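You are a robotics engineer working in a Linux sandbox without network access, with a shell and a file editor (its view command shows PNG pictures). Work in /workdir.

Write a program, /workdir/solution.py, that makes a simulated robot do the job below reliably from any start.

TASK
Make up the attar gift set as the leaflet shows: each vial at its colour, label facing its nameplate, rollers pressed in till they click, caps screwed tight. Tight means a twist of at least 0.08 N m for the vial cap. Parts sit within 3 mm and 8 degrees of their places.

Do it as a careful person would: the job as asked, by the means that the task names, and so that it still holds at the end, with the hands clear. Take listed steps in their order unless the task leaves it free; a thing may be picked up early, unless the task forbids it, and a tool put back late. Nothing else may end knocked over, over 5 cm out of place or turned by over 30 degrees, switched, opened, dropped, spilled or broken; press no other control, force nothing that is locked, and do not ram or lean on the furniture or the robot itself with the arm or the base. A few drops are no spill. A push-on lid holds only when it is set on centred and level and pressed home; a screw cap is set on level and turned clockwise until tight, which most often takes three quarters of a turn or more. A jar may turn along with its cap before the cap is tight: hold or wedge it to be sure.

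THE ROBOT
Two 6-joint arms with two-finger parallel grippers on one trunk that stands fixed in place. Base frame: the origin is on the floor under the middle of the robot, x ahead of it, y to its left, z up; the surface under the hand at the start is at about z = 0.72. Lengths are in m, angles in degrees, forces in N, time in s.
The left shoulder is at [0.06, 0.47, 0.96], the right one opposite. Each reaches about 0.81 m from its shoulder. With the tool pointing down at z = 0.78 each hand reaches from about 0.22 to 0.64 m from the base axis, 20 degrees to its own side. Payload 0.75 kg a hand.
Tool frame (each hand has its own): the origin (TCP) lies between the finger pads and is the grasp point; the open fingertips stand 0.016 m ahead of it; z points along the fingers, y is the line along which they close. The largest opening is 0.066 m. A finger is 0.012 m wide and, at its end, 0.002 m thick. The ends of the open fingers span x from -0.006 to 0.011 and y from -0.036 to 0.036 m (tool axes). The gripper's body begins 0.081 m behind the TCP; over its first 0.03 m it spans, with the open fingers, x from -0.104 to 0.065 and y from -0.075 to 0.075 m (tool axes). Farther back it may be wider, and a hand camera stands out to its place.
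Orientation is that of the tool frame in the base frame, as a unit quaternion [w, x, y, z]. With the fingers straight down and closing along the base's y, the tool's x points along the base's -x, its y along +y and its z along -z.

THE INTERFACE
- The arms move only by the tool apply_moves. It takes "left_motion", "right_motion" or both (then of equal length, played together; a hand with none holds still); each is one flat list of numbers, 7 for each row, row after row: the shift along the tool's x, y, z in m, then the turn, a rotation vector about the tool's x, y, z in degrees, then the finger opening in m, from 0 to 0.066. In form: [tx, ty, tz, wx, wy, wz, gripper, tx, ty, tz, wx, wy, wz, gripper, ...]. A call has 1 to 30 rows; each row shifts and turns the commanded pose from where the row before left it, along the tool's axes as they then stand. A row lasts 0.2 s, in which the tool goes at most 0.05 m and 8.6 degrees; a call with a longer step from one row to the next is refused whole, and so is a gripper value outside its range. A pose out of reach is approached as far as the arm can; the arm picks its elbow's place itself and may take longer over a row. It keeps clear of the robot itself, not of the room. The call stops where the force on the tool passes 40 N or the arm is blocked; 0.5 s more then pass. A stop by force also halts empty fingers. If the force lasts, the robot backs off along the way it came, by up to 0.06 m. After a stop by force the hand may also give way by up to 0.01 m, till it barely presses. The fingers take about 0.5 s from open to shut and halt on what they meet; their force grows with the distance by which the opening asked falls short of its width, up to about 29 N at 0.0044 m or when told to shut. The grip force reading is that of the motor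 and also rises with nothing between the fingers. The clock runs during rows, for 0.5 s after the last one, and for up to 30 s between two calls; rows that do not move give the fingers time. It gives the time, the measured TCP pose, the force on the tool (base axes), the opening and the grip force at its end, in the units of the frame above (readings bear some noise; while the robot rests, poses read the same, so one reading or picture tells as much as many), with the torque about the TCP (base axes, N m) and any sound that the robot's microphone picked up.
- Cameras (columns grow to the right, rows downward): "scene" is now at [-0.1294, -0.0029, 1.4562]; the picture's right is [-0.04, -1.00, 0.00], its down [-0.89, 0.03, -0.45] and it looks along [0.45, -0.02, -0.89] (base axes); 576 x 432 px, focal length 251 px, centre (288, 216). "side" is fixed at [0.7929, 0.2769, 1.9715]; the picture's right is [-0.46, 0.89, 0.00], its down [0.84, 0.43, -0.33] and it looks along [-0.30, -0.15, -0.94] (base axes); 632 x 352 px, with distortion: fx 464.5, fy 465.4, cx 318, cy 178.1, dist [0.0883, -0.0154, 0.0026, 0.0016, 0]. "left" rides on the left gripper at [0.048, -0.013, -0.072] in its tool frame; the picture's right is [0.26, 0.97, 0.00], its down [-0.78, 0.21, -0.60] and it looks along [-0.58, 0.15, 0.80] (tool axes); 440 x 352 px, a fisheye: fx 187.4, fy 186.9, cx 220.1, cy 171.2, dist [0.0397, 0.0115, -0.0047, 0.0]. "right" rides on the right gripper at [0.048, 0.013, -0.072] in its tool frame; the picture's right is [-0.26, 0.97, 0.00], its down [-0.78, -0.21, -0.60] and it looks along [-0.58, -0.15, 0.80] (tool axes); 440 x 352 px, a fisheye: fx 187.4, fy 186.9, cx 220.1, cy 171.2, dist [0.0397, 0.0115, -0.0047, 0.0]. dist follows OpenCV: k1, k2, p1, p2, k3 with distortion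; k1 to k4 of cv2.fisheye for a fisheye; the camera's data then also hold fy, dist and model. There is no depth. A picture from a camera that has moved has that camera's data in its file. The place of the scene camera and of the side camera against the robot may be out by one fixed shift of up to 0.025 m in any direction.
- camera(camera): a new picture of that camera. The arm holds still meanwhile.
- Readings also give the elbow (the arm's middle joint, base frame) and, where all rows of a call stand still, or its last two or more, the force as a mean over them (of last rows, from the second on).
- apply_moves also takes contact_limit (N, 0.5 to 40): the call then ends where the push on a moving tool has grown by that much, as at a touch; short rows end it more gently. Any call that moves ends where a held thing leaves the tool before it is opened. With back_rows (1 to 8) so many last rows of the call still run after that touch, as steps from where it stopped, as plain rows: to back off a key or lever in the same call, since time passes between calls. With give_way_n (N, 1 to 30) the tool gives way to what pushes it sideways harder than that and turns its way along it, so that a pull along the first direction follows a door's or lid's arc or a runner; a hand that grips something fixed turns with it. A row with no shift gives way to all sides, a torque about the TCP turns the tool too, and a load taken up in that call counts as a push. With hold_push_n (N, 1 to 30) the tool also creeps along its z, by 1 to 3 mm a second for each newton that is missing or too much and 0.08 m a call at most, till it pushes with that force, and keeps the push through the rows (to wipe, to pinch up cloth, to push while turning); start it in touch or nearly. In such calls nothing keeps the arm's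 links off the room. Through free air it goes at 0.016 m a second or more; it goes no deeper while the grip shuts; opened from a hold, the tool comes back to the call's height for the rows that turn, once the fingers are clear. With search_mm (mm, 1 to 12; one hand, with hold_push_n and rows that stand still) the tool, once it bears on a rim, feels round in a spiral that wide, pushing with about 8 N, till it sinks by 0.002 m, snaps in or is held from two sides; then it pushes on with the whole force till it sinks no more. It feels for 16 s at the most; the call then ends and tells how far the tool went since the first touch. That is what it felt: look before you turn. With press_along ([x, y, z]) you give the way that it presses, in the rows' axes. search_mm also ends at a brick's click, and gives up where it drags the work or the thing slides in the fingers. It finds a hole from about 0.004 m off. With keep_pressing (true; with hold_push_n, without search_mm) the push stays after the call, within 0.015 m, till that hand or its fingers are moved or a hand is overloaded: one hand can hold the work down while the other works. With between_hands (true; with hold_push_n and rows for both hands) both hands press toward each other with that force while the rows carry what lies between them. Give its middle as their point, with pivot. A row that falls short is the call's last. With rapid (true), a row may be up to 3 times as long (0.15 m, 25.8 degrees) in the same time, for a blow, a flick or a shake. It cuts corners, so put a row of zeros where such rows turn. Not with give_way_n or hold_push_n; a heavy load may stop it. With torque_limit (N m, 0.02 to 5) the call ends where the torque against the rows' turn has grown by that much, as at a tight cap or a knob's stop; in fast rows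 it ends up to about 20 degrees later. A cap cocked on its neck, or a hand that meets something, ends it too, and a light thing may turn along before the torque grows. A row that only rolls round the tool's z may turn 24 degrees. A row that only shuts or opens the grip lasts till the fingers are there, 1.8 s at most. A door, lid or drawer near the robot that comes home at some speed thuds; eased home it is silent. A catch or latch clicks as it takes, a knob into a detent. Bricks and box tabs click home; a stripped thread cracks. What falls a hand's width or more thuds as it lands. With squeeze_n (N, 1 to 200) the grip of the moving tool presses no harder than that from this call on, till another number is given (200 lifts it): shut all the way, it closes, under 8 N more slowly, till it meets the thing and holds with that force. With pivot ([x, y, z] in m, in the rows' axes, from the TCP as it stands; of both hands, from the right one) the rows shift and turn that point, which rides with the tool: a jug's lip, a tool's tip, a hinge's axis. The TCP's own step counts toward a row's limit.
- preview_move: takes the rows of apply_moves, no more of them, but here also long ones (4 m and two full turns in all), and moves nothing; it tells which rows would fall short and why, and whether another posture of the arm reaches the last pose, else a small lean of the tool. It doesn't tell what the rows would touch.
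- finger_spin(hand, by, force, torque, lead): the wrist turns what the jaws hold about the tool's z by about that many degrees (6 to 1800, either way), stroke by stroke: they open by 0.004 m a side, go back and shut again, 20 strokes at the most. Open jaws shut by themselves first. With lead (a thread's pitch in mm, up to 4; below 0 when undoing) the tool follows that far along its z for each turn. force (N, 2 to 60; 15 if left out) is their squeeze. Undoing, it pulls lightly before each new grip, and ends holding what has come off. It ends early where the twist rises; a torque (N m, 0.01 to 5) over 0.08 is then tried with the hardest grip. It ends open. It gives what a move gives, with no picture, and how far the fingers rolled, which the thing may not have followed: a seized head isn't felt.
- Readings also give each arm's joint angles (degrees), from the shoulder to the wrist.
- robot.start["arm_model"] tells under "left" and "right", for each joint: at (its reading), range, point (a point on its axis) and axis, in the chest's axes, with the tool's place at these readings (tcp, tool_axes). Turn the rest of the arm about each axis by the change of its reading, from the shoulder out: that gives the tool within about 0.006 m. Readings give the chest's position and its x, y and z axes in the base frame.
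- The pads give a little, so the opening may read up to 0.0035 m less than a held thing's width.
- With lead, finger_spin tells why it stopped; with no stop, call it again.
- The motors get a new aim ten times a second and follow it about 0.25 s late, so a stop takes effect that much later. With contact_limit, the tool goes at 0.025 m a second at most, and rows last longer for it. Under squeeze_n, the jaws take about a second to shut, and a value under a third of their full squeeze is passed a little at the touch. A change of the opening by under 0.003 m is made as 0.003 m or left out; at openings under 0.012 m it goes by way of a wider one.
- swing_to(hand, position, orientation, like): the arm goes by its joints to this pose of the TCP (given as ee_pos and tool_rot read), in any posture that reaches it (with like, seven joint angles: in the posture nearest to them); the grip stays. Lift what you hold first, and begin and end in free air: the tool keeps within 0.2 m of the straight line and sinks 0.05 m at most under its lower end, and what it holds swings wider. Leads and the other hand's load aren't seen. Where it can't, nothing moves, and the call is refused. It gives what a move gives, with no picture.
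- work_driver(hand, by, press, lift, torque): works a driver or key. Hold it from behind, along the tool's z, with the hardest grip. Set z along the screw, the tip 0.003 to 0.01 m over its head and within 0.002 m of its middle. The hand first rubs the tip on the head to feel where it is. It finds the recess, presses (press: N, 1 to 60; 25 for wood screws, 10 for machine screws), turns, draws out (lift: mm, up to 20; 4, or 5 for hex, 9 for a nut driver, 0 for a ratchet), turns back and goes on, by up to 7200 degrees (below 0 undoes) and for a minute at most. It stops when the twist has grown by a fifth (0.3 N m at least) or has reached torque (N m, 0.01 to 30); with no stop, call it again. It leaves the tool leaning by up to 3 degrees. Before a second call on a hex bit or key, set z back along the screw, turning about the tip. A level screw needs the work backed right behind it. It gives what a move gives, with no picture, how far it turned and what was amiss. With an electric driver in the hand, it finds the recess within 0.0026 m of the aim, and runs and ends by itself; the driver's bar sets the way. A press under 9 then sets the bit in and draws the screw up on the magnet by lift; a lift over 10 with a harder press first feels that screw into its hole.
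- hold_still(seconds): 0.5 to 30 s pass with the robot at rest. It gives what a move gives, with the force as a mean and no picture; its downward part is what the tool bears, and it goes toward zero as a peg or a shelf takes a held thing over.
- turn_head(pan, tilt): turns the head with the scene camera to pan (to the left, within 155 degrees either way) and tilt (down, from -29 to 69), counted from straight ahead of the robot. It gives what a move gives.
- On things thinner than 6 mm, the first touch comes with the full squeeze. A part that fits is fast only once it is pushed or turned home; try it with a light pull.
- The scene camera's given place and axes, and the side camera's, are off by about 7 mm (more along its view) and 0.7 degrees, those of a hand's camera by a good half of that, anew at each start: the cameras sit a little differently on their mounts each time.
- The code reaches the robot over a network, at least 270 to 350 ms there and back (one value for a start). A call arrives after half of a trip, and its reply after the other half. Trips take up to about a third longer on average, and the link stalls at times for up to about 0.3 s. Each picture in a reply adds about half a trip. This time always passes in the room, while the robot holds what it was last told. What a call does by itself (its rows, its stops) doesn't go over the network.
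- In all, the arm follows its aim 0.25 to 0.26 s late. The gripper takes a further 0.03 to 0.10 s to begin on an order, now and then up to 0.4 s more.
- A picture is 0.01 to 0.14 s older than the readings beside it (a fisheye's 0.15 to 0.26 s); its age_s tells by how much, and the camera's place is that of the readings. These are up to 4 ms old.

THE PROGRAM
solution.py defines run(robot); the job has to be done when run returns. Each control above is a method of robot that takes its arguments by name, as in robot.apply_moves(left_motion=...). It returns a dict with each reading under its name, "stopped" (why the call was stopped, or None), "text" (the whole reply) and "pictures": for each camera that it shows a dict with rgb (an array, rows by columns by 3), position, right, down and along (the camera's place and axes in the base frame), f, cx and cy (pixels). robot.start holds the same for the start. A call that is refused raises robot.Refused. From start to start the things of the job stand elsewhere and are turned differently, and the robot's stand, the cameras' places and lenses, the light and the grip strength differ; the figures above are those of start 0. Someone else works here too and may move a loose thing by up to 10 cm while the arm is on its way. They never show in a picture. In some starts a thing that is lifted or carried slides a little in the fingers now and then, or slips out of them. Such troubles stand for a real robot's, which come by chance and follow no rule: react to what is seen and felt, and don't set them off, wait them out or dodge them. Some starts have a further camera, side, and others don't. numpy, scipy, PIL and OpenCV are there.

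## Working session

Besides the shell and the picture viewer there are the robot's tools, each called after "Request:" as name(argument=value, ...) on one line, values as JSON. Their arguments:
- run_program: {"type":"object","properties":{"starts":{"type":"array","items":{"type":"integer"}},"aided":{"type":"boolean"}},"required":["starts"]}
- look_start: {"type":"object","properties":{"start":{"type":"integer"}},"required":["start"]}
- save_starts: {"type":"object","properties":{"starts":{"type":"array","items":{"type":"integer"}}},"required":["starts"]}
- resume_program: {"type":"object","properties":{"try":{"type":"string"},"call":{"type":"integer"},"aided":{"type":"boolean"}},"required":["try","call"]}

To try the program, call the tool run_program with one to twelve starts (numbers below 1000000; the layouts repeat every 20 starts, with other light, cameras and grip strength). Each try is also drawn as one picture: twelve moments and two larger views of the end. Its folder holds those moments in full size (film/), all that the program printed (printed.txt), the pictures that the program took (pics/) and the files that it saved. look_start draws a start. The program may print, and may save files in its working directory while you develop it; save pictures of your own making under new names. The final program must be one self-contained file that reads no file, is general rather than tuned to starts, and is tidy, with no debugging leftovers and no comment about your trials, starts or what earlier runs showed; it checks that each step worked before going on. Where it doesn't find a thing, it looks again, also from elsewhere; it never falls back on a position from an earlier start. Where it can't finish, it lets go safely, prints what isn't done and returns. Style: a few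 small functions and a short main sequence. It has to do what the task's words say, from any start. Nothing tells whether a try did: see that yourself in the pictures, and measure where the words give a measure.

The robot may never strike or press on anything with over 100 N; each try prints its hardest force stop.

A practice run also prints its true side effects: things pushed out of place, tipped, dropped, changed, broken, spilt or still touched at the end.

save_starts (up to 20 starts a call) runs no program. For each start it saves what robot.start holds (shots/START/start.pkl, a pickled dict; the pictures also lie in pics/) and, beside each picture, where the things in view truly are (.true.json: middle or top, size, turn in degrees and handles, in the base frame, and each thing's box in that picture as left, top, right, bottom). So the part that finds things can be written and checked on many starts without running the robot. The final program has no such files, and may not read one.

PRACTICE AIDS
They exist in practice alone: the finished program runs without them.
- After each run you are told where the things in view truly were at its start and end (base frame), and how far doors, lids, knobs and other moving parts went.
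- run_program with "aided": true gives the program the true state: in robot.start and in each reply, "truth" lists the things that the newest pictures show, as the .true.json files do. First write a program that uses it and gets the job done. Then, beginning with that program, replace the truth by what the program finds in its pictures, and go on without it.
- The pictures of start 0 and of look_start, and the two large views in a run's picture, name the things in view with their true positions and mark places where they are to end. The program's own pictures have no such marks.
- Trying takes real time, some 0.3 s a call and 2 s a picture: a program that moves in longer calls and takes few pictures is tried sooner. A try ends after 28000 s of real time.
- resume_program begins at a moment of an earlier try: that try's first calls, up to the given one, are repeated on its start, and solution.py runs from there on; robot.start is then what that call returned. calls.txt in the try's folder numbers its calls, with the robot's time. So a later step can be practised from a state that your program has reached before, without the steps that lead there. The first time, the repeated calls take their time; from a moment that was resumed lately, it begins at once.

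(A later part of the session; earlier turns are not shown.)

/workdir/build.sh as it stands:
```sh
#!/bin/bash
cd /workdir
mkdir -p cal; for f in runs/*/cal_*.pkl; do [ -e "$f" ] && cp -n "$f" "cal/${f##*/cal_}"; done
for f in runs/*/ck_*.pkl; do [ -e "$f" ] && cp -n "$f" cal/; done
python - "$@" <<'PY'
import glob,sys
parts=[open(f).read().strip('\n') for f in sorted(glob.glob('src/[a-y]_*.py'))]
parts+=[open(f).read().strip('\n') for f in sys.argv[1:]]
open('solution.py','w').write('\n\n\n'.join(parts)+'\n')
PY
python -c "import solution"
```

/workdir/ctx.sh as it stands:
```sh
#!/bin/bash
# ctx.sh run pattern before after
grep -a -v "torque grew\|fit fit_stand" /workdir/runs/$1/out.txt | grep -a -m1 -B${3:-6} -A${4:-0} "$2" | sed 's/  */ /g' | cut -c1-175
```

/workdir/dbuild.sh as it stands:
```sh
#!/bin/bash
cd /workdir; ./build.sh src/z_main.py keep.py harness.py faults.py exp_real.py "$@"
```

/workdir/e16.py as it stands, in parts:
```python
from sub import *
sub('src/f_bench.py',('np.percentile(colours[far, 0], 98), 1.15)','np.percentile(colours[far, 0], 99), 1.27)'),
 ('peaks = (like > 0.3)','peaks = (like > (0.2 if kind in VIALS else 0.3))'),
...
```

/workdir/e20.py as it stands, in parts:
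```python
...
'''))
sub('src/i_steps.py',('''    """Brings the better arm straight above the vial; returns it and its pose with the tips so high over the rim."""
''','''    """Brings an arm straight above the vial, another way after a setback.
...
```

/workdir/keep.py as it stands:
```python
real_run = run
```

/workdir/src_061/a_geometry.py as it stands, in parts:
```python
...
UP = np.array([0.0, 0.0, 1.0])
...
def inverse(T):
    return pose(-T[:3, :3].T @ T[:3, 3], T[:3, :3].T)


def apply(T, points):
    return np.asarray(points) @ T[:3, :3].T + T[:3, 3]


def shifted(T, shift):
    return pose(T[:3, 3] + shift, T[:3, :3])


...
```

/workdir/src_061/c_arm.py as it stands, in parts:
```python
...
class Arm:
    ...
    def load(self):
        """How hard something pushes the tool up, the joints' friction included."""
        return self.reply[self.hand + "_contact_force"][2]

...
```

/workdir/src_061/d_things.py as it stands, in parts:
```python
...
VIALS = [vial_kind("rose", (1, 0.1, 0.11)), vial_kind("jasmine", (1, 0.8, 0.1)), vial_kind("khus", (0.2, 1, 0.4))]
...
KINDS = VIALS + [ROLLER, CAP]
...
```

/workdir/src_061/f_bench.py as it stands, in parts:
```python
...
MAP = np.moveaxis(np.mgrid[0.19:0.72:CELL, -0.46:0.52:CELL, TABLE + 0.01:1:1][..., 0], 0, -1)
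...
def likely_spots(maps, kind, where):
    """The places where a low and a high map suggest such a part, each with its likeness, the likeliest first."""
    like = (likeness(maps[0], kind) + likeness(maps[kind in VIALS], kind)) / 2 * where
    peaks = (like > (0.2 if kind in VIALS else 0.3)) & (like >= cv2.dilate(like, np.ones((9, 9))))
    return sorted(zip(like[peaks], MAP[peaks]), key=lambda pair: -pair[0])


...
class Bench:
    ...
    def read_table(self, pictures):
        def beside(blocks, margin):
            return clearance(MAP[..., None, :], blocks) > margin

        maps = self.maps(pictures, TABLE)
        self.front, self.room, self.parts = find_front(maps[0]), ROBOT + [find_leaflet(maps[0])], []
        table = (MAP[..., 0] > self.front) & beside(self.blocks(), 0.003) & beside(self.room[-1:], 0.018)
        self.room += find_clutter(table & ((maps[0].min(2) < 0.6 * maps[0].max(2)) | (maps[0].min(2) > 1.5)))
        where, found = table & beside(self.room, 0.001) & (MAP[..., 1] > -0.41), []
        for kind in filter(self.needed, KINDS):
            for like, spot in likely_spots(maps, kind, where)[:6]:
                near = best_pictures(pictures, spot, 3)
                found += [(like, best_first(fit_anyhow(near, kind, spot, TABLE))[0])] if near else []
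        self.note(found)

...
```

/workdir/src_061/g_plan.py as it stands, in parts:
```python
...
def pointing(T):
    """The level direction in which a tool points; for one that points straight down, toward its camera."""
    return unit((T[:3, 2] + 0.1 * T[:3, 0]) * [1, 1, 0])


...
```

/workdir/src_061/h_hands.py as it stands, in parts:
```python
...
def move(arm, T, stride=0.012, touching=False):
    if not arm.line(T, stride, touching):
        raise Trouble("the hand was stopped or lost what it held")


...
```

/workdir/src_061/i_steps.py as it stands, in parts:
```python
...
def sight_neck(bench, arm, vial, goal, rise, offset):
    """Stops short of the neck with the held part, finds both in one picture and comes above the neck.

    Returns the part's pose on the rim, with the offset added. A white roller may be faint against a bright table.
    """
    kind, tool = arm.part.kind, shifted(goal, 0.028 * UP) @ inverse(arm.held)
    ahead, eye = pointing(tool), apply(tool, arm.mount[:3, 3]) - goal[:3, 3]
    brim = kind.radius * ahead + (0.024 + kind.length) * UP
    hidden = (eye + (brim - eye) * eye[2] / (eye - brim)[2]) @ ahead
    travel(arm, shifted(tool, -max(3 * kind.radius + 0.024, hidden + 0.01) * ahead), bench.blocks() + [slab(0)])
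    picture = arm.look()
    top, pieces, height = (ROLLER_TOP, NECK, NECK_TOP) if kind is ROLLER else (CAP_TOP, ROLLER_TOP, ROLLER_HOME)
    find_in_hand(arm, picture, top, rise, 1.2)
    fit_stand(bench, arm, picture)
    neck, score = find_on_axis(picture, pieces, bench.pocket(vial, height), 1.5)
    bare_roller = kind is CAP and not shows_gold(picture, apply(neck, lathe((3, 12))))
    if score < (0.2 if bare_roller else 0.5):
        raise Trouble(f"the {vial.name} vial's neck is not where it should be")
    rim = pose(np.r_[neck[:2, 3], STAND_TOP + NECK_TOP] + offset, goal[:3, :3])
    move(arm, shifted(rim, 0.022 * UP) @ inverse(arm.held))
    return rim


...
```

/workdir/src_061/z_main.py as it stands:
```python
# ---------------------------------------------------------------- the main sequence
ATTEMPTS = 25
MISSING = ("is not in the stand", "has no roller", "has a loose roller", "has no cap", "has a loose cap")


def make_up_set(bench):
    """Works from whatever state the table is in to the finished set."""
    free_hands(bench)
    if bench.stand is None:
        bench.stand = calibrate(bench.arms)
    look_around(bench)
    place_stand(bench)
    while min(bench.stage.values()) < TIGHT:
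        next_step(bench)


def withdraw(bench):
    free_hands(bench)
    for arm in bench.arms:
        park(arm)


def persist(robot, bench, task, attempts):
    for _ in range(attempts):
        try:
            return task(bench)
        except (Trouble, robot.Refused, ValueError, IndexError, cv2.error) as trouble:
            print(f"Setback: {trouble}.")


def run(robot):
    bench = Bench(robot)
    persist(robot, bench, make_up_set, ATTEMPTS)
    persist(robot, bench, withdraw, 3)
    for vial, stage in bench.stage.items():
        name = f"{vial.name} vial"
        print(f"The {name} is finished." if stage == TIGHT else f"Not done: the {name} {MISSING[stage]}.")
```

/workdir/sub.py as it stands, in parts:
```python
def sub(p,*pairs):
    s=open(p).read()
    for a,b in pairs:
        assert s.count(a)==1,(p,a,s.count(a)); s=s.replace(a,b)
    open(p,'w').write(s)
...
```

```bash
cd /workdir && cat src/g_plan.py; sed -n 1,60p src/d_things.py
```

```text
# ---------------------------------------------------------------- choosing grasps and places
HOVER = 0.045 * UP


@dataclass(eq=False)
class Grasp:
    """The tool's pose in a thing's frame, the thing's width between the pads and the opening to come with."""
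    pose: np.ndarray
    width: float
    opening: float
    dislike: float


def grasps(point, width, depth, pitches, best_pitch=0, arounds=(0,), rolls=(0, 180), dislike=0.0):
    """Grasps that have a point so deep behind the fingertips; all in mm and degrees."""
    return [Grasp(pose(np.array(point) * MM, rot_z(around * DEG) @ rot_y(np.pi - pitch * DEG) @ rot_z(roll * DEG))
                  @ pose((-2.5 * MM, 0, (depth - 16) * MM)), width * MM, (width + room) * MM,
                  dislike + min(((pitch - best_pitch) / 30) ** 2, 3) + (16 - room) / 2)
            for around in arounds for pitch in pitches for roll in rolls for room in (16, 9)]


GRASPS = {vial: grasps((0, 0, 38), 24, 8, (0, 10, 20, 30, 42, 55, 70, 90, 110, 130), arounds=(0, 90, 180, 270))
          for vial in VIALS}
GRASPS[ROLLER] = (grasps((0, 0, 12.5), 14, 3.8, (50, 55, 65, 75, 90, 105, 120, 140), 65)
                  + grasps((0, 0, 10.5), 21, 3.8, (90,), 90, rolls=(90, 270), dislike=5))
GRASPS[CAP] = (grasps((0, 0, 20), 22.4, 7, (0, 30, 45, 60, 75, 90, 105, 120, 140), 45)
               + grasps((0, 0, 15), 30, 8.5, (90,), 90, rolls=(90, 270), dislike=6))
LEANS = (-24, -16, -8, 0, 8, 16, 24)
STAND_GRASPS = ([grasp for x in (-28, 28) for grasp in grasps((x, 0, -4), 30.5, 7, LEANS, arounds=(90,))]
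                + [grasp for x in (-56, 0, 56) for y in (-24.3, 24.3)
                   for grasp in grasps((x, y, -4), 23.3, 7, LEANS, dislike=3 + abs(x) / 10)])


def beyond(excess, scale):
    return (np.maximum(excess, 0) / scale) ** 2


def pointing(T):
    """The level direction in which a tool points; for one that points straight down, toward its camera."""
    return unit((T[:3, 2] + 0.1 * T[:3, 0]) * [1, 1, 0])


def strain(arm, T, opening, blocks, back=0.0, slant=0.1):
    """How awkward it is to come down to a tool pose, maybe from so far back; infinite where it cannot be done."""
    q = reachable(arm.hand, T) if abs(T[2, 1]) < slant and T[2, 2] < -0.2 else None
    above = None if q is None else reachable(arm.hand, shifted(T, HOVER - back * pointing(T)))
    if above is None:
        return np.inf
    fingers = clearance(apply(T, finger_points(opening)), blocks)
    body = min(clearance(body_points(arm.hand, joints), blocks + [slab(0)]) for joints in (q, above)[:1 + bool(back)])
    if fingers < 0.002 or body < 0.008:
        return np.inf
    return (beyond(60 - q[2] / DEG, 15) + beyond(28 - q[4] / DEG, 10) + (q[3] / DEG / 130) ** 2
            + beyond(abs(q[5]) / DEG - 140, 15) + beyond(0.009 - fingers, 0.004) + beyond(0.025 - body, 0.012))


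def stances(kind, T):
    """The poses that are all the same to a round part."""
    return [T] if kind in VIALS else [T @ level_pose(0, 0, turn * DEG) for turn in range(0, 360, 15)]


def holds(bench, kind, T, blocks, back=0.0, shunned=()):
    """The cost and the part's pose for each arm and grasp that can hold it at T; some directions may be shunned."""
    def cost(arm, grasp, stance):
        tool = stance @ grasp.pose
        return (strain(arm, tool, grasp.opening, blocks, back, 0.3 if kind in VIALS else 0.1) + grasp.dislike / 2
                + sum(20 * max(pointing(tool) @ direction - 0.75, 0) for direction in shunned))

    poses = stances(kind, T)
    found = {(arm, grasp): min(((cost(arm, grasp, stance), stance) for stance in poses), key=lambda pair: pair[0])
             for arm in bench.arms for grasp in GRASPS[kind]}
    return {way: hold for way, hold in found.items() if hold[0] < np.inf}


def free_spots(bench, blocks):
    spots = np.mgrid[0.27:0.46:0.06, -0.3:0.36:0.06, TABLE + 0.01:1:1].reshape(3, -1).T
    return spots[(spots[:, 0] > bench.front + 0.045) & (clearance(spots[:, None], blocks) > 0.04)]


def resting_poses(kind, spot, fallen):
    """The poses in which a part may be put down at a spot."""
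    sides = (kind.twins if fallen else []) if kind in VIALS else [pose()]
    rests = [kind.rests["lying"] @ side for side in sides] + [kind.rests["upright"]] * (kind is not ROLLER)
    return [level_pose(*spot[:2], yaw * DEG, TABLE) @ rest for rest in rests for yaw in range(0, 360, 30)]


@dataclass
class Carry:
    cost: float
    arm: Arm = None
    grasp: Grasp = None
    start: np.ndarray = None
    end: np.ndarray = None
    final: bool = False


def cheapest(ways, T, blocks, limit):
    """Of the given holds, the one that costs least if it has to hold the part at T as well."""
    best = limit, None
    for (arm, grasp), (cost, _) in sorted(ways.items(), key=lambda item: item[1][0]):
        if cost < best[0]:
            cost += grasp.dislike / 2 + strain(arm, T @ grasp.pose, grasp.opening, blocks)
            best = (cost, (arm, grasp)) if cost < best[0] else best
    return best


def plan_carry(bench, part, vial, goal, known):
    """The next carry of a part, if it can be grasped: to its goal, or else to a place for a new grasp."""
    blocks, best, fallen = bench.blocks(part), Carry(45), part.kind in VIALS and part.pose[2, 2] < 0.5
    back, camera_dip = (0, 0.4) if part.kind in VIALS else (0.055, 0.01)
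    places = holds(bench, part.kind, goal, bench.blocks(part, vial), back, bench.approaches[vial])
    places = {way: hold for way, hold in places.items() if way[1].pose[2, 0] > -camera_dip}
    for skew in np.array([0, 18, -18, 32, -32]) * DEG:
        picks = holds(bench, part.kind, turned(part.pose, part.middle, skew * UP), blocks)
        if picks:
            break
    for way in picks:
        if known and not skew and way in places and picks[way][0] + places[way][0] < best.cost:
            best = Carry(picks[way][0] + places[way][0], *way, picks[way][1], places[way][1], True)
    raising = {(arm, grasp): (10, None) for arm in bench.arms for grasp in GRASPS[part.kind]
               if fallen and abs(grasp.pose[2, 2] + 0.65) < 0.1}
    for spot in free_spots(bench, blocks):
        detour = 3 + 2 * np.linalg.norm(spot - goal[:3, 3]) + 2 * np.linalg.norm(spot - part.middle)
        for T in resting_poses(part.kind, spot, fallen):
            first, way = cheapest(picks, T, blocks, best.cost - detour)
            second, onward = cheapest({**raising, **places}, T, blocks, best.cost - detour - first)
            if way and onward:
                best = Carry(detour + first + second, *way, picks[way][1], T)
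    return best if best.arm else None


def openness(bench, part, shift, blocks):
    """How well a part would lie for a grasp after a shift: clear of things, near a shoulder, off the table's edge."""
    middle = part.middle + shift
    far = apart(middle, SHOULDER[bench.nearest(middle).hand]) - 0.46
    room = clearance(apply(part.pose, part.kind.hull) + shift, blocks)
    return min(room, 0.025) - 0.5 * max(far, 0) - 3 * max(bench.front + 0.07 - middle[0], 0)


def sweeps(bench, part, shift, blocks):
    """The ways to shift a part with the shut fingertips: cost, arm, first and last pose.

    They go low, or else drag over the rack; from that height they would slide along a roller.
    """
    way, length, found = unit(shift), np.linalg.norm(shift), []
    rear = part.middle + way * ((apply(part.pose, part.kind.hull) - part.middle) @ way).min()
    levels = [(0.005, 0)] + [(0.016, 0.007)] * bool(part.kind is not ROLLER or abs(way @ part.pose[:3, 2]) < 0.75)
    for (height, dip), arm, turn, lean, flip, gap, aside in itertools.product(
            levels, bench.arms, range(0, 360, 30), (0, 20, 40, 60), (0, 1), (0.013, 0.022, 0.032), (0, -0.004, 0.004)):
        tips = rear - gap * way + aside * np.cross(UP, way)
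        tips[2] = part.level + height + 0.0055 * np.sin(lean * DEG)
        first = leaning(tips, heading(way) + turn * DEG, lean * DEG, flip) @ pose((-0.0025, 0, -0.016))
        last = shifted(first, way * (length + 0.5 * gap))
        cost = strain(arm, first, 0, blocks + [part_block(part)]) + 100 * gap + 600 * (abs(aside) + dip)
        if cost < 30:
            cost += strain(arm, last, 0, blocks)
            found.append((cost, arm, shifted(first, -dip * UP), shifted(last, -dip * UP)))
    return [sweep for sweep in found if sweep[0] < 30]


def plan_sweep(bench, part):
    """The shift that best frees a part which cannot be grasped where it is, and the sweep for it."""
    bench.snags.clear()
    blocks, hull = bench.blocks(part), apply(part.pose, part.kind.hull)
    shifts = [bench.stand[:3, :3] @ rot_z(turn * DEG) @ [length, 0, 0]
              for turn in range(0, 360, 18) for length in (0.025, 0.05, 0.08)]
    for shift in sorted(shifts, key=lambda shift: 0.04 * np.linalg.norm(shift) - openness(bench, part, shift, blocks)):
        room = [clearance(hull + share * shift, bench.blocks(*bench.parts)) for share in np.linspace(0, 1, 6)]
        found = sweeps(bench, part, shift, blocks) if min(room) > min(room[0], 0) - 0.002 else []
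        if found:
            return shift, *min(found, key=lambda sweep: sweep[0])[1:]
    raise Trouble(f"the {part.kind.name} cannot be reached")


def stand_dislike(bench, T, blocks):
    """How badly a pose of the stand suits both arms' work at its pockets."""
    pockets = apply(T, [(x * MM, 0, 0) for x in POCKET_X.values()])
    left, right = (np.linalg.norm((pockets - SHOULDER[hand])[:, :2], axis=1) for hand in ("left", "right"))
    points = apply(T, STAND_POINTS)
    return (beyond(np.minimum(left, right).max() - 0.545, 0.012)
            + beyond(right - 0.57, 0.04).sum() + beyond(left - 0.6, 0.06).sum()
            + beyond(0.03 - clearance(points, blocks), 0.01) + beyond(bench.front + 0.025 - points[:, 0].min(), 0.008))


def stand_grasps(bench):
    """The grasps of the stand, each with what the fingers have to clear: by its walls, or by a vial once it has one."""
    by_vial = [(replace(grasp, pose=shifted(grasp.pose, (POCKET_X[vial.name] * MM, 0, VIAL_FOOT))), bench.blocks(vial))
               for vial in VIALS if bench.stage[vial] for grasp in GRASPS[vial]]
    return by_vial or [(grasp, bench.blocks(bench)) for grasp in STAND_GRASPS]


def slides_freely(now, goal, blocks):
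    shift, turn = goal[:3, 3] - now[:3, 3], wrap(heading(goal[:, 0]) - heading(now[:, 0]))
    room = [clearance(apply(shifted(now, share * shift) @ level_pose(0, 0, share * turn), STAND_POINTS), blocks)
            for share in np.linspace(0, 1, 8)]
    return min(room) > min(room[0], 0.006) - 0.001


def plan_stand(bench):
    """A move that brings the stand where the arms can work on it, or None if it is best left where it is."""
    blocks, now = bench.blocks(bench, *VIALS), bench.stand
    picks = {(arm, grasp): grasp.dislike + strain(arm, now @ grasp.pose, grasp.opening, around)
             for arm in bench.arms for grasp, around in stand_grasps(bench)}
    picks = sorted([(cost, way) for way, cost in picks.items() if cost < np.inf], key=lambda pick: pick[0])
    goals = [level_pose(x, y, heading(now[:, 0]) + turn * DEG, STAND_TOP) for x in np.arange(0.28, 0.47, 0.015)
             for y in np.arange(-0.15, 0.16, 0.015) for turn in range(-90, 91, 15)]
    goals = [(stand_dislike(bench, T, blocks) + np.linalg.norm(to_vector(inverse(now) @ T) * [8, 8, 0, 0, 0, 1]), T)
             for T in goals if clearance(apply(T, STAND_POINTS), blocks) > 0.008]
    if any(bench.stage.values()):
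        goals = [(dislike + 20 * (not slides_freely(now, T, blocks)), T) for dislike, T in goals
                 if dislike < 30 and slides_freely(now, T, bench.room)]
    best = Carry(stand_dislike(bench, now, blocks) - 2)
    for dislike, T in sorted(goals, key=lambda goal: goal[0])[:400]:
        for cost, (arm, grasp) in picks:
            if dislike + cost < best.cost:
                total = dislike + cost + strain(arm, T @ grasp.pose, grasp.opening, blocks)
                best = Carry(total, arm, grasp, now, T, True) if total < best.cost else best
    return best if best.arm else None
# ---------------------------------------------------------------- the loose parts
@dataclass(eq=False)
class Kind:
    """A part's model, with the origin at its bottom and z toward its top.

    rests are the ways it can lie on a level; twins are the poses in which its outline is the same.
    A mark, which is seen from the side that mark_side points to, tells the twins apart.
    """
    name: str
    pieces: list
    radius: float
    length: float
    rests: dict
    twins: list
    mark_side: np.ndarray = None

    @property
    def hull(self):
        return np.vstack([corners[::3] for corners, _, _ in self.pieces] + [lathe((self.radius / MM, 0))[::6]])


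def lying(radius, middle, tilt=0.0):
    return pose((0, 0, radius), rot_y((90 - tilt) * DEG)) @ pose((0, 0, -middle))


def vial_kind(name, colour):
    core = np.vstack([box((-9.5, 9.5), (-8.7, 8.7), (6.5, 43.5)), box((-8.7, 8.7), (-9.5, 9.5), (6.5, 43.5))])
    step = 1 - np.array(colour)
    pieces = [(core, step - 0.6 * step.mean(), True), (lathe((7.3, 50), (7.3, 60)), DARKER, True)]
    rests = {"upright": pose(), "lying": lying(0.012, 0.025), "label up": lying(0.012, 0.014)}
    twins = [level_pose(0, 0, k * np.pi / 2) for k in range(4)]
    return Kind(name, pieces, 0.012, 0.060, rests, twins, np.array([0, -1, 0]))


DARKER = -np.ones(3)
VIAL_FOOT, NECK_TOP = -0.016, 0.044
VIALS = [vial_kind("rose", (1, 0.1, 0.11)), vial_kind("jasmine", (1, 0.8, 0.1)), vial_kind("khus", (0.2, 1, 0.4))]
BALL = lathe((4.7, 16.3), (4.26, 18.3), (3, 19.9), (1.2, 20.85))
ROLLER = Kind("roller", [(lathe((4.1, 0), (4.9, 8)), DARKER, True), (lathe((7.1, 8), (7.1, 17)), DARKER, True),
                         (BALL, ANY, True)], 0.007, 0.021,
              {"lying": lying(0.007, 0.010), "on its stem": lying(0.00725, 0.010, 19),
               "on its ball": lying(0.0097, 0.010, -41), "upright": pose(), "upside down": lying(0.011, 0.010, -90)},
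              [pose()])
CAP = Kind("cap", [(lathe((11.2, 0), (11.2, 27), (10.05, 30)), np.array([-0.3, 0, 1]), True)], 0.0112, 0.030,
           {"lying": lying(0.0112, 0.015), "upright": pose()}, [pose(), pose((0, 0, 0.030), rot_y(np.pi))], -UP)
KINDS = VIALS + [ROLLER, CAP]

STAND_POINTS = lattice((-88, 88), (-36, 36), (-24, -24), 12)
STAND_KIND = Kind("stand", [(STAND_POINTS, ANY, True)], 0, 0, {}, [])
ROLLER_TOP = [(lathe((7.2, 17)), DARKER, False), (BALL * [0.94, 0.94, 1], -DARKER, False)]
CAP_TOP = [(lathe((10.05, 30)), ANY, False)]
NECK = [(lathe((7.3, 0)), DARKER, False), (lathe((5.2, 0)), -DARKER, False)]


@dataclass(eq=False)
class Part:
    kind: Kind
    pose: np.ndarray
    score: float = 1.0
    level: float = TABLE
```

```bash
cd /workdir && cat > t93.py <<'EOF'
import json,glob,numpy as np
seen={}
for s in range(1000,1020):
    d={}
    for f in glob.glob(f'shots/{s}/pics/*.true.json'):
        j=json.load(open(f))
        for t in (j if isinstance(j,list) else j.get('things',j)):
            d[(t['name'],tuple(t.get('centre') or t.get('top')))]=t
    o=[(t['name'][:12],t.get('centre') or t.get('top'),t.get('size'),t.get('yaw')) for t in d.values() if not any(k in t['name'] for k in ('vial','plug','attar gift stand','leaflet')) and (t.get('centre') or t.get('top'))[1]>-0.62 and (t.get('centre') or t.get('top'))[1]<-0.2]
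    print(s,o)
EOF
python t93.py | cut -c1-330; grep -a -n "survey\|SWEEP\|TROUBLE" runs/066_start1015/out.txt | cut -c1-260; ./ctx.sh 066_start1015 SWEEP 4 8
```

```text
1000 []
1001 []
1002 []
1003 []
1004 []
1005 []
1006 [('new dial', [0.49, -0.49, 0.727], [0.11, 0.11, 0.014], -90.0)]
1007 []
1008 []
1009 []
1010 []
1011 []
1012 []
1013 []
1014 []
1015 [('new dial', [0.54, -0.44, 0.727], [0.11, 0.11, 0.014], -90.0)]
1016 []
1017 []
1018 []
1019 []
3:survey ['cap 1.94 [0.47 0.33]', 'cap 1.90 [0.37 0.18]', 'khus 1.79 [ 0.34 -0.15]', 'cap 1.74 [0.37 0.35]', 'jasmine 1.73 [ 0.57 -0.17]', 'roller 1.69 [0.56 0.09]', 'roller 1.68 [0.54 0.16]', 'rose 1.68 [ 0.4  -0.18]', 'roller 1.54 [ 0.58 -0.04]', 'cap 1.15 [
7:TROUBLE n78 the stand is not where it was seen
10:survey ['cap 1.93 [0.47 0.33]', 'cap 1.87 [0.37 0.18]', 'khus 1.80 [ 0.34 -0.15]', 'roller 1.69 [ 0.58 -0.04]', 'roller 1.64 [ 0.57 -0.41]', 'roller 1.61 [0.54 0.16]', 'cap 1.61 [0.37 0.35]', 'rose 1.58 [ 0.4  -0.18]', 'roller 1.58 [0.56 0.09]', 'jasmine 1.
73:SWEEP roller [ 0.57 -0.41  0.73] shift [-45.82  65.58   0.  ] right z [-0.03  0.34 -0.94]
74:TROUBLE n361 the roller is not where it was seen
77:survey ['cap 1.92 [0.37 0.18]', 'cap 1.91 [0.47 0.33]', 'roller 1.77 [ 0.58 -0.41]', 'roller 1.67 [ 0.54 -0.36]', 'roller 1.65 [ 0.51 -0.38]', 'roller 1.62 [0.56 0.09]', 'cap 1.61 [0.37 0.35]', 'roller 1.35 [ 0.54 -0.38]', 'roller 1.27 [ 0.52 -0.36]', 'cap 
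79:SWEEP roller [ 0.58 -0.41  0.73] shift [ -1.55 -79.98   0.  ] right z [-0.17  0.3  -0.94]
80:TROUBLE n421 the roller is not where it was seen
83:survey ['cap 1.88 [0.37 0.18]', 'cap 1.87 [0.46 0.33]', 'cap 1.61 [0.37 0.35]', 'roller 1.61 [0.54 0.16]', 'roller 1.59 [0.56 0.09]', 'roller 1.03 [0.28 0.04]']
 axis n318 roller score 0.93 [1.26 0.24]
 [328] ['heard: snap']
CHECKPOINT 311 call 330 t 700.3
 inspected(6, False) roller n343 est [ 567.94 -409.13 726.73] tilt 90 yaw 122 true-est [ -6.94 498.13 0.27] tilt 90 yaw 19.0
SWEEP roller [ 0.57 -0.41 0.73] shift [-45.82 65.58 0. ] right z [-0.03 0.34 -0.94]
TROUBLE n361 the roller is not where it was seen
Setback: the roller is not where it was seen.
 fit(0.99 309 moved 2.4) stand n367 est [340.76 -18.12 732. ] tilt 0 yaw -91 true-est [ 0.24 -0.88 0. ] tilt 0 yaw -91.0
survey ['cap 1.92 [0.37 0.18]', 'cap 1.91 [0.47 0.33]', 'roller 1.77 [ 0.58 -0.41]', 'roller 1.67 [ 0.54 -0.36]', 'roller 1.65 [ 0.51 -0.38]', 'roller 1.62 [0.56 0.09]', 'cap 
 inspected(6, False) roller n404 est [ 581.37 -409.71 728.97] tilt 131 yaw 109 true-est [-20.37 498.71 -1.97] tilt 90 yaw 19.0
SWEEP roller [ 0.58 -0.41 0.73] shift [ -1.55 -79.98 0. ] right z [-0.17 0.3 -0.94]
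TROUBLE n421 the roller is not where it was seen
Setback: the roller is not where it was seen.
```

```bash
cd /workdir && python - <<'EOF'
from sub import *
sub('src/i_steps.py',
('''    kind, tool = arm.part.kind, shifted(goal, 0.028 * UP) @ inverse(arm.held)
    ahead, eye = pointing(tool), apply(tool, arm.mount[:3, 3]) - goal[:3, 3]
    brim = kind.radius * ahead + (0.024 + kind.length) * UP
''','''    kind = arm.part.kind
    over_neighbours = kind.length + 0.002
    tool = shifted(goal, (over_neighbours + 0.005) * UP) @ inverse(arm.held)
    ahead, eye = pointing(tool), apply(tool, arm.mount[:3, 3]) - goal[:3, 3]
    brim = kind.radius * ahead + (over_neighbours + 0.001 + kind.length) * UP
'''),
('''    move(arm, shifted(rim, 0.022 * UP) @ inverse(arm.held))
''','''    move(arm, shifted(rim, (over_neighbours - 0.001) * UP) @ inverse(arm.held))
'''))
sub('src/i_steps.py',
('over_neighbours = kind.length + 0.002','over_neighbours = kind.length + 0.001'),
('(over_neighbours + 0.005) * UP','(over_neighbours + 0.006) * UP'),
('(over_neighbours + 0.001 + kind.length)','(over_neighbours + 0.002 + kind.length)'),
('shifted(rim, (over_neighbours - 0.001) * UP)','shifted(rim, over_neighbours * UP)'))
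sub('src/f_bench.py',
('''        where, found = table & beside(self.room, 0.001) & (MAP[..., 1] > -0.41), []
        for kind in filter(self.needed, KINDS):
            for like, spot in likely_spots(maps, kind, where)[:6]:
''','''        free, found = table & beside(self.room, 0.001), []
        for kind in filter(self.needed, KINDS):
            work_area = MAP[..., 1] > (-0.41 if kind in VIALS else -0.33)
            for like, spot in likely_spots(maps, kind, free & work_area)[:6]:
'''))
EOF
grep -n -A24 "^def sight_neck" src/i_steps.py; grep -a -h "^survey" runs/0[4-6]*/out.txt | python -c "
import sys,re,collections
c=collections.Counter()
for l in sys.stdin:
    for k,s,x,y in re.findall(r\"'(\w+) ([-\d.]+) \[ *([-\d.]+) +([-\d.]+) *\]\",l):
        if float(y)<-0.28 or float(y)>0.42: c[(k,round(float(x),1),round(float(y)*25)/25,float(s)>1.4)]+=1
for k in sorted(c): print(k,c[k])
"
```

```text
101:def sight_neck(bench, arm, vial, goal, rise, offset):
102-    """Stops short of the neck with the held part, finds both in one picture and comes above the neck.
103-
104-    Returns the part's pose on the rim, with the offset added. A white roller may be faint against a bright table.
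105-    """
106-    kind = arm.part.kind
107-    over_neighbours = kind.length + 0.001
108-    tool = shifted(goal, (over_neighbours + 0.006) * UP) @ inverse(arm.held)
109-    ahead, eye = pointing(tool), apply(tool, arm.mount[:3, 3]) - goal[:3, 3]
110-    brim = kind.radius * ahead + (over_neighbours + 0.002 + kind.length) * UP
111-    hidden = (eye + (brim - eye) * eye[2] / (eye - brim)[2]) @ ahead
112-    travel(arm, shifted(tool, -max(3 * kind.radius + 0.024, hidden + 0.01) * ahead), bench.blocks() + [slab(0)])
113-    picture = arm.look()
114-    top, pieces, height = (ROLLER_TOP, NECK, NECK_TOP) if kind is ROLLER else (CAP_TOP, ROLLER_TOP, ROLLER_HOME)
115-    find_in_hand(arm, picture, top, rise, 1.2)
116-    fit_stand(bench, arm, picture)
117-    neck, score = find_on_axis(picture, pieces, bench.pocket(vial, height), 1.5)
118-    bare_roller = kind is CAP and not shows_gold(picture, apply(neck, lathe((3, 12))))
119-    if score < (0.2 if bare_roller else 0.5):
120-        raise Trouble(f"the {vial.name} vial's neck is not where it should be")
121-    rim = pose(np.r_[neck[:2, 3], STAND_TOP + NECK_TOP] + offset, goal[:3, :3])
122-    move(arm, shifted(rim, over_neighbours * UP) @ inverse(arm.held))
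123-    return rim
124-
125-
('cap', 0.4, -0.4, False) 3
('cap', 0.4, 0.44, True) 1
('cap', 0.6, -0.4, False) 9
('cap', 0.6, -0.36, False) 1
('cap', 0.6, 0.48, True) 1
('jasmine', 0.5, -0.32, False) 2
('jasmine', 0.5, -0.32, True) 1
('roller', 0.4, -0.4, False) 1
('roller', 0.5, -0.4, False) 5
('roller', 0.5, -0.4, True) 1
('roller', 0.5, -0.36, False) 2
('roller', 0.5, -0.36, True) 1
('roller', 0.5, -0.32, False) 2
('roller', 0.5, 0.44, True) 1
('roller', 0.6, -0.4, False) 4
('roller', 0.6, -0.4, True) 3
('roller', 0.6, -0.32, False) 7
('roller', 0.7, -0.36, False) 2
('roller', 0.7, -0.32, False) 1
('rose', 0.3, -0.32, False) 1
('rose', 0.3, -0.32, True) 2
('rose', 0.5, -0.32, False) 4
('rose', 0.5, -0.32, True) 5
('rose', 0.5, -0.28, False) 9
('rose', 0.5, -0.28, True) 2
('rose', 0.6, -0.28, False) 3
```

```bash
cd /workdir && ./dbuild.sh && rm -rf src_067 && cp -r src src_067
```

```text
(no output)
```

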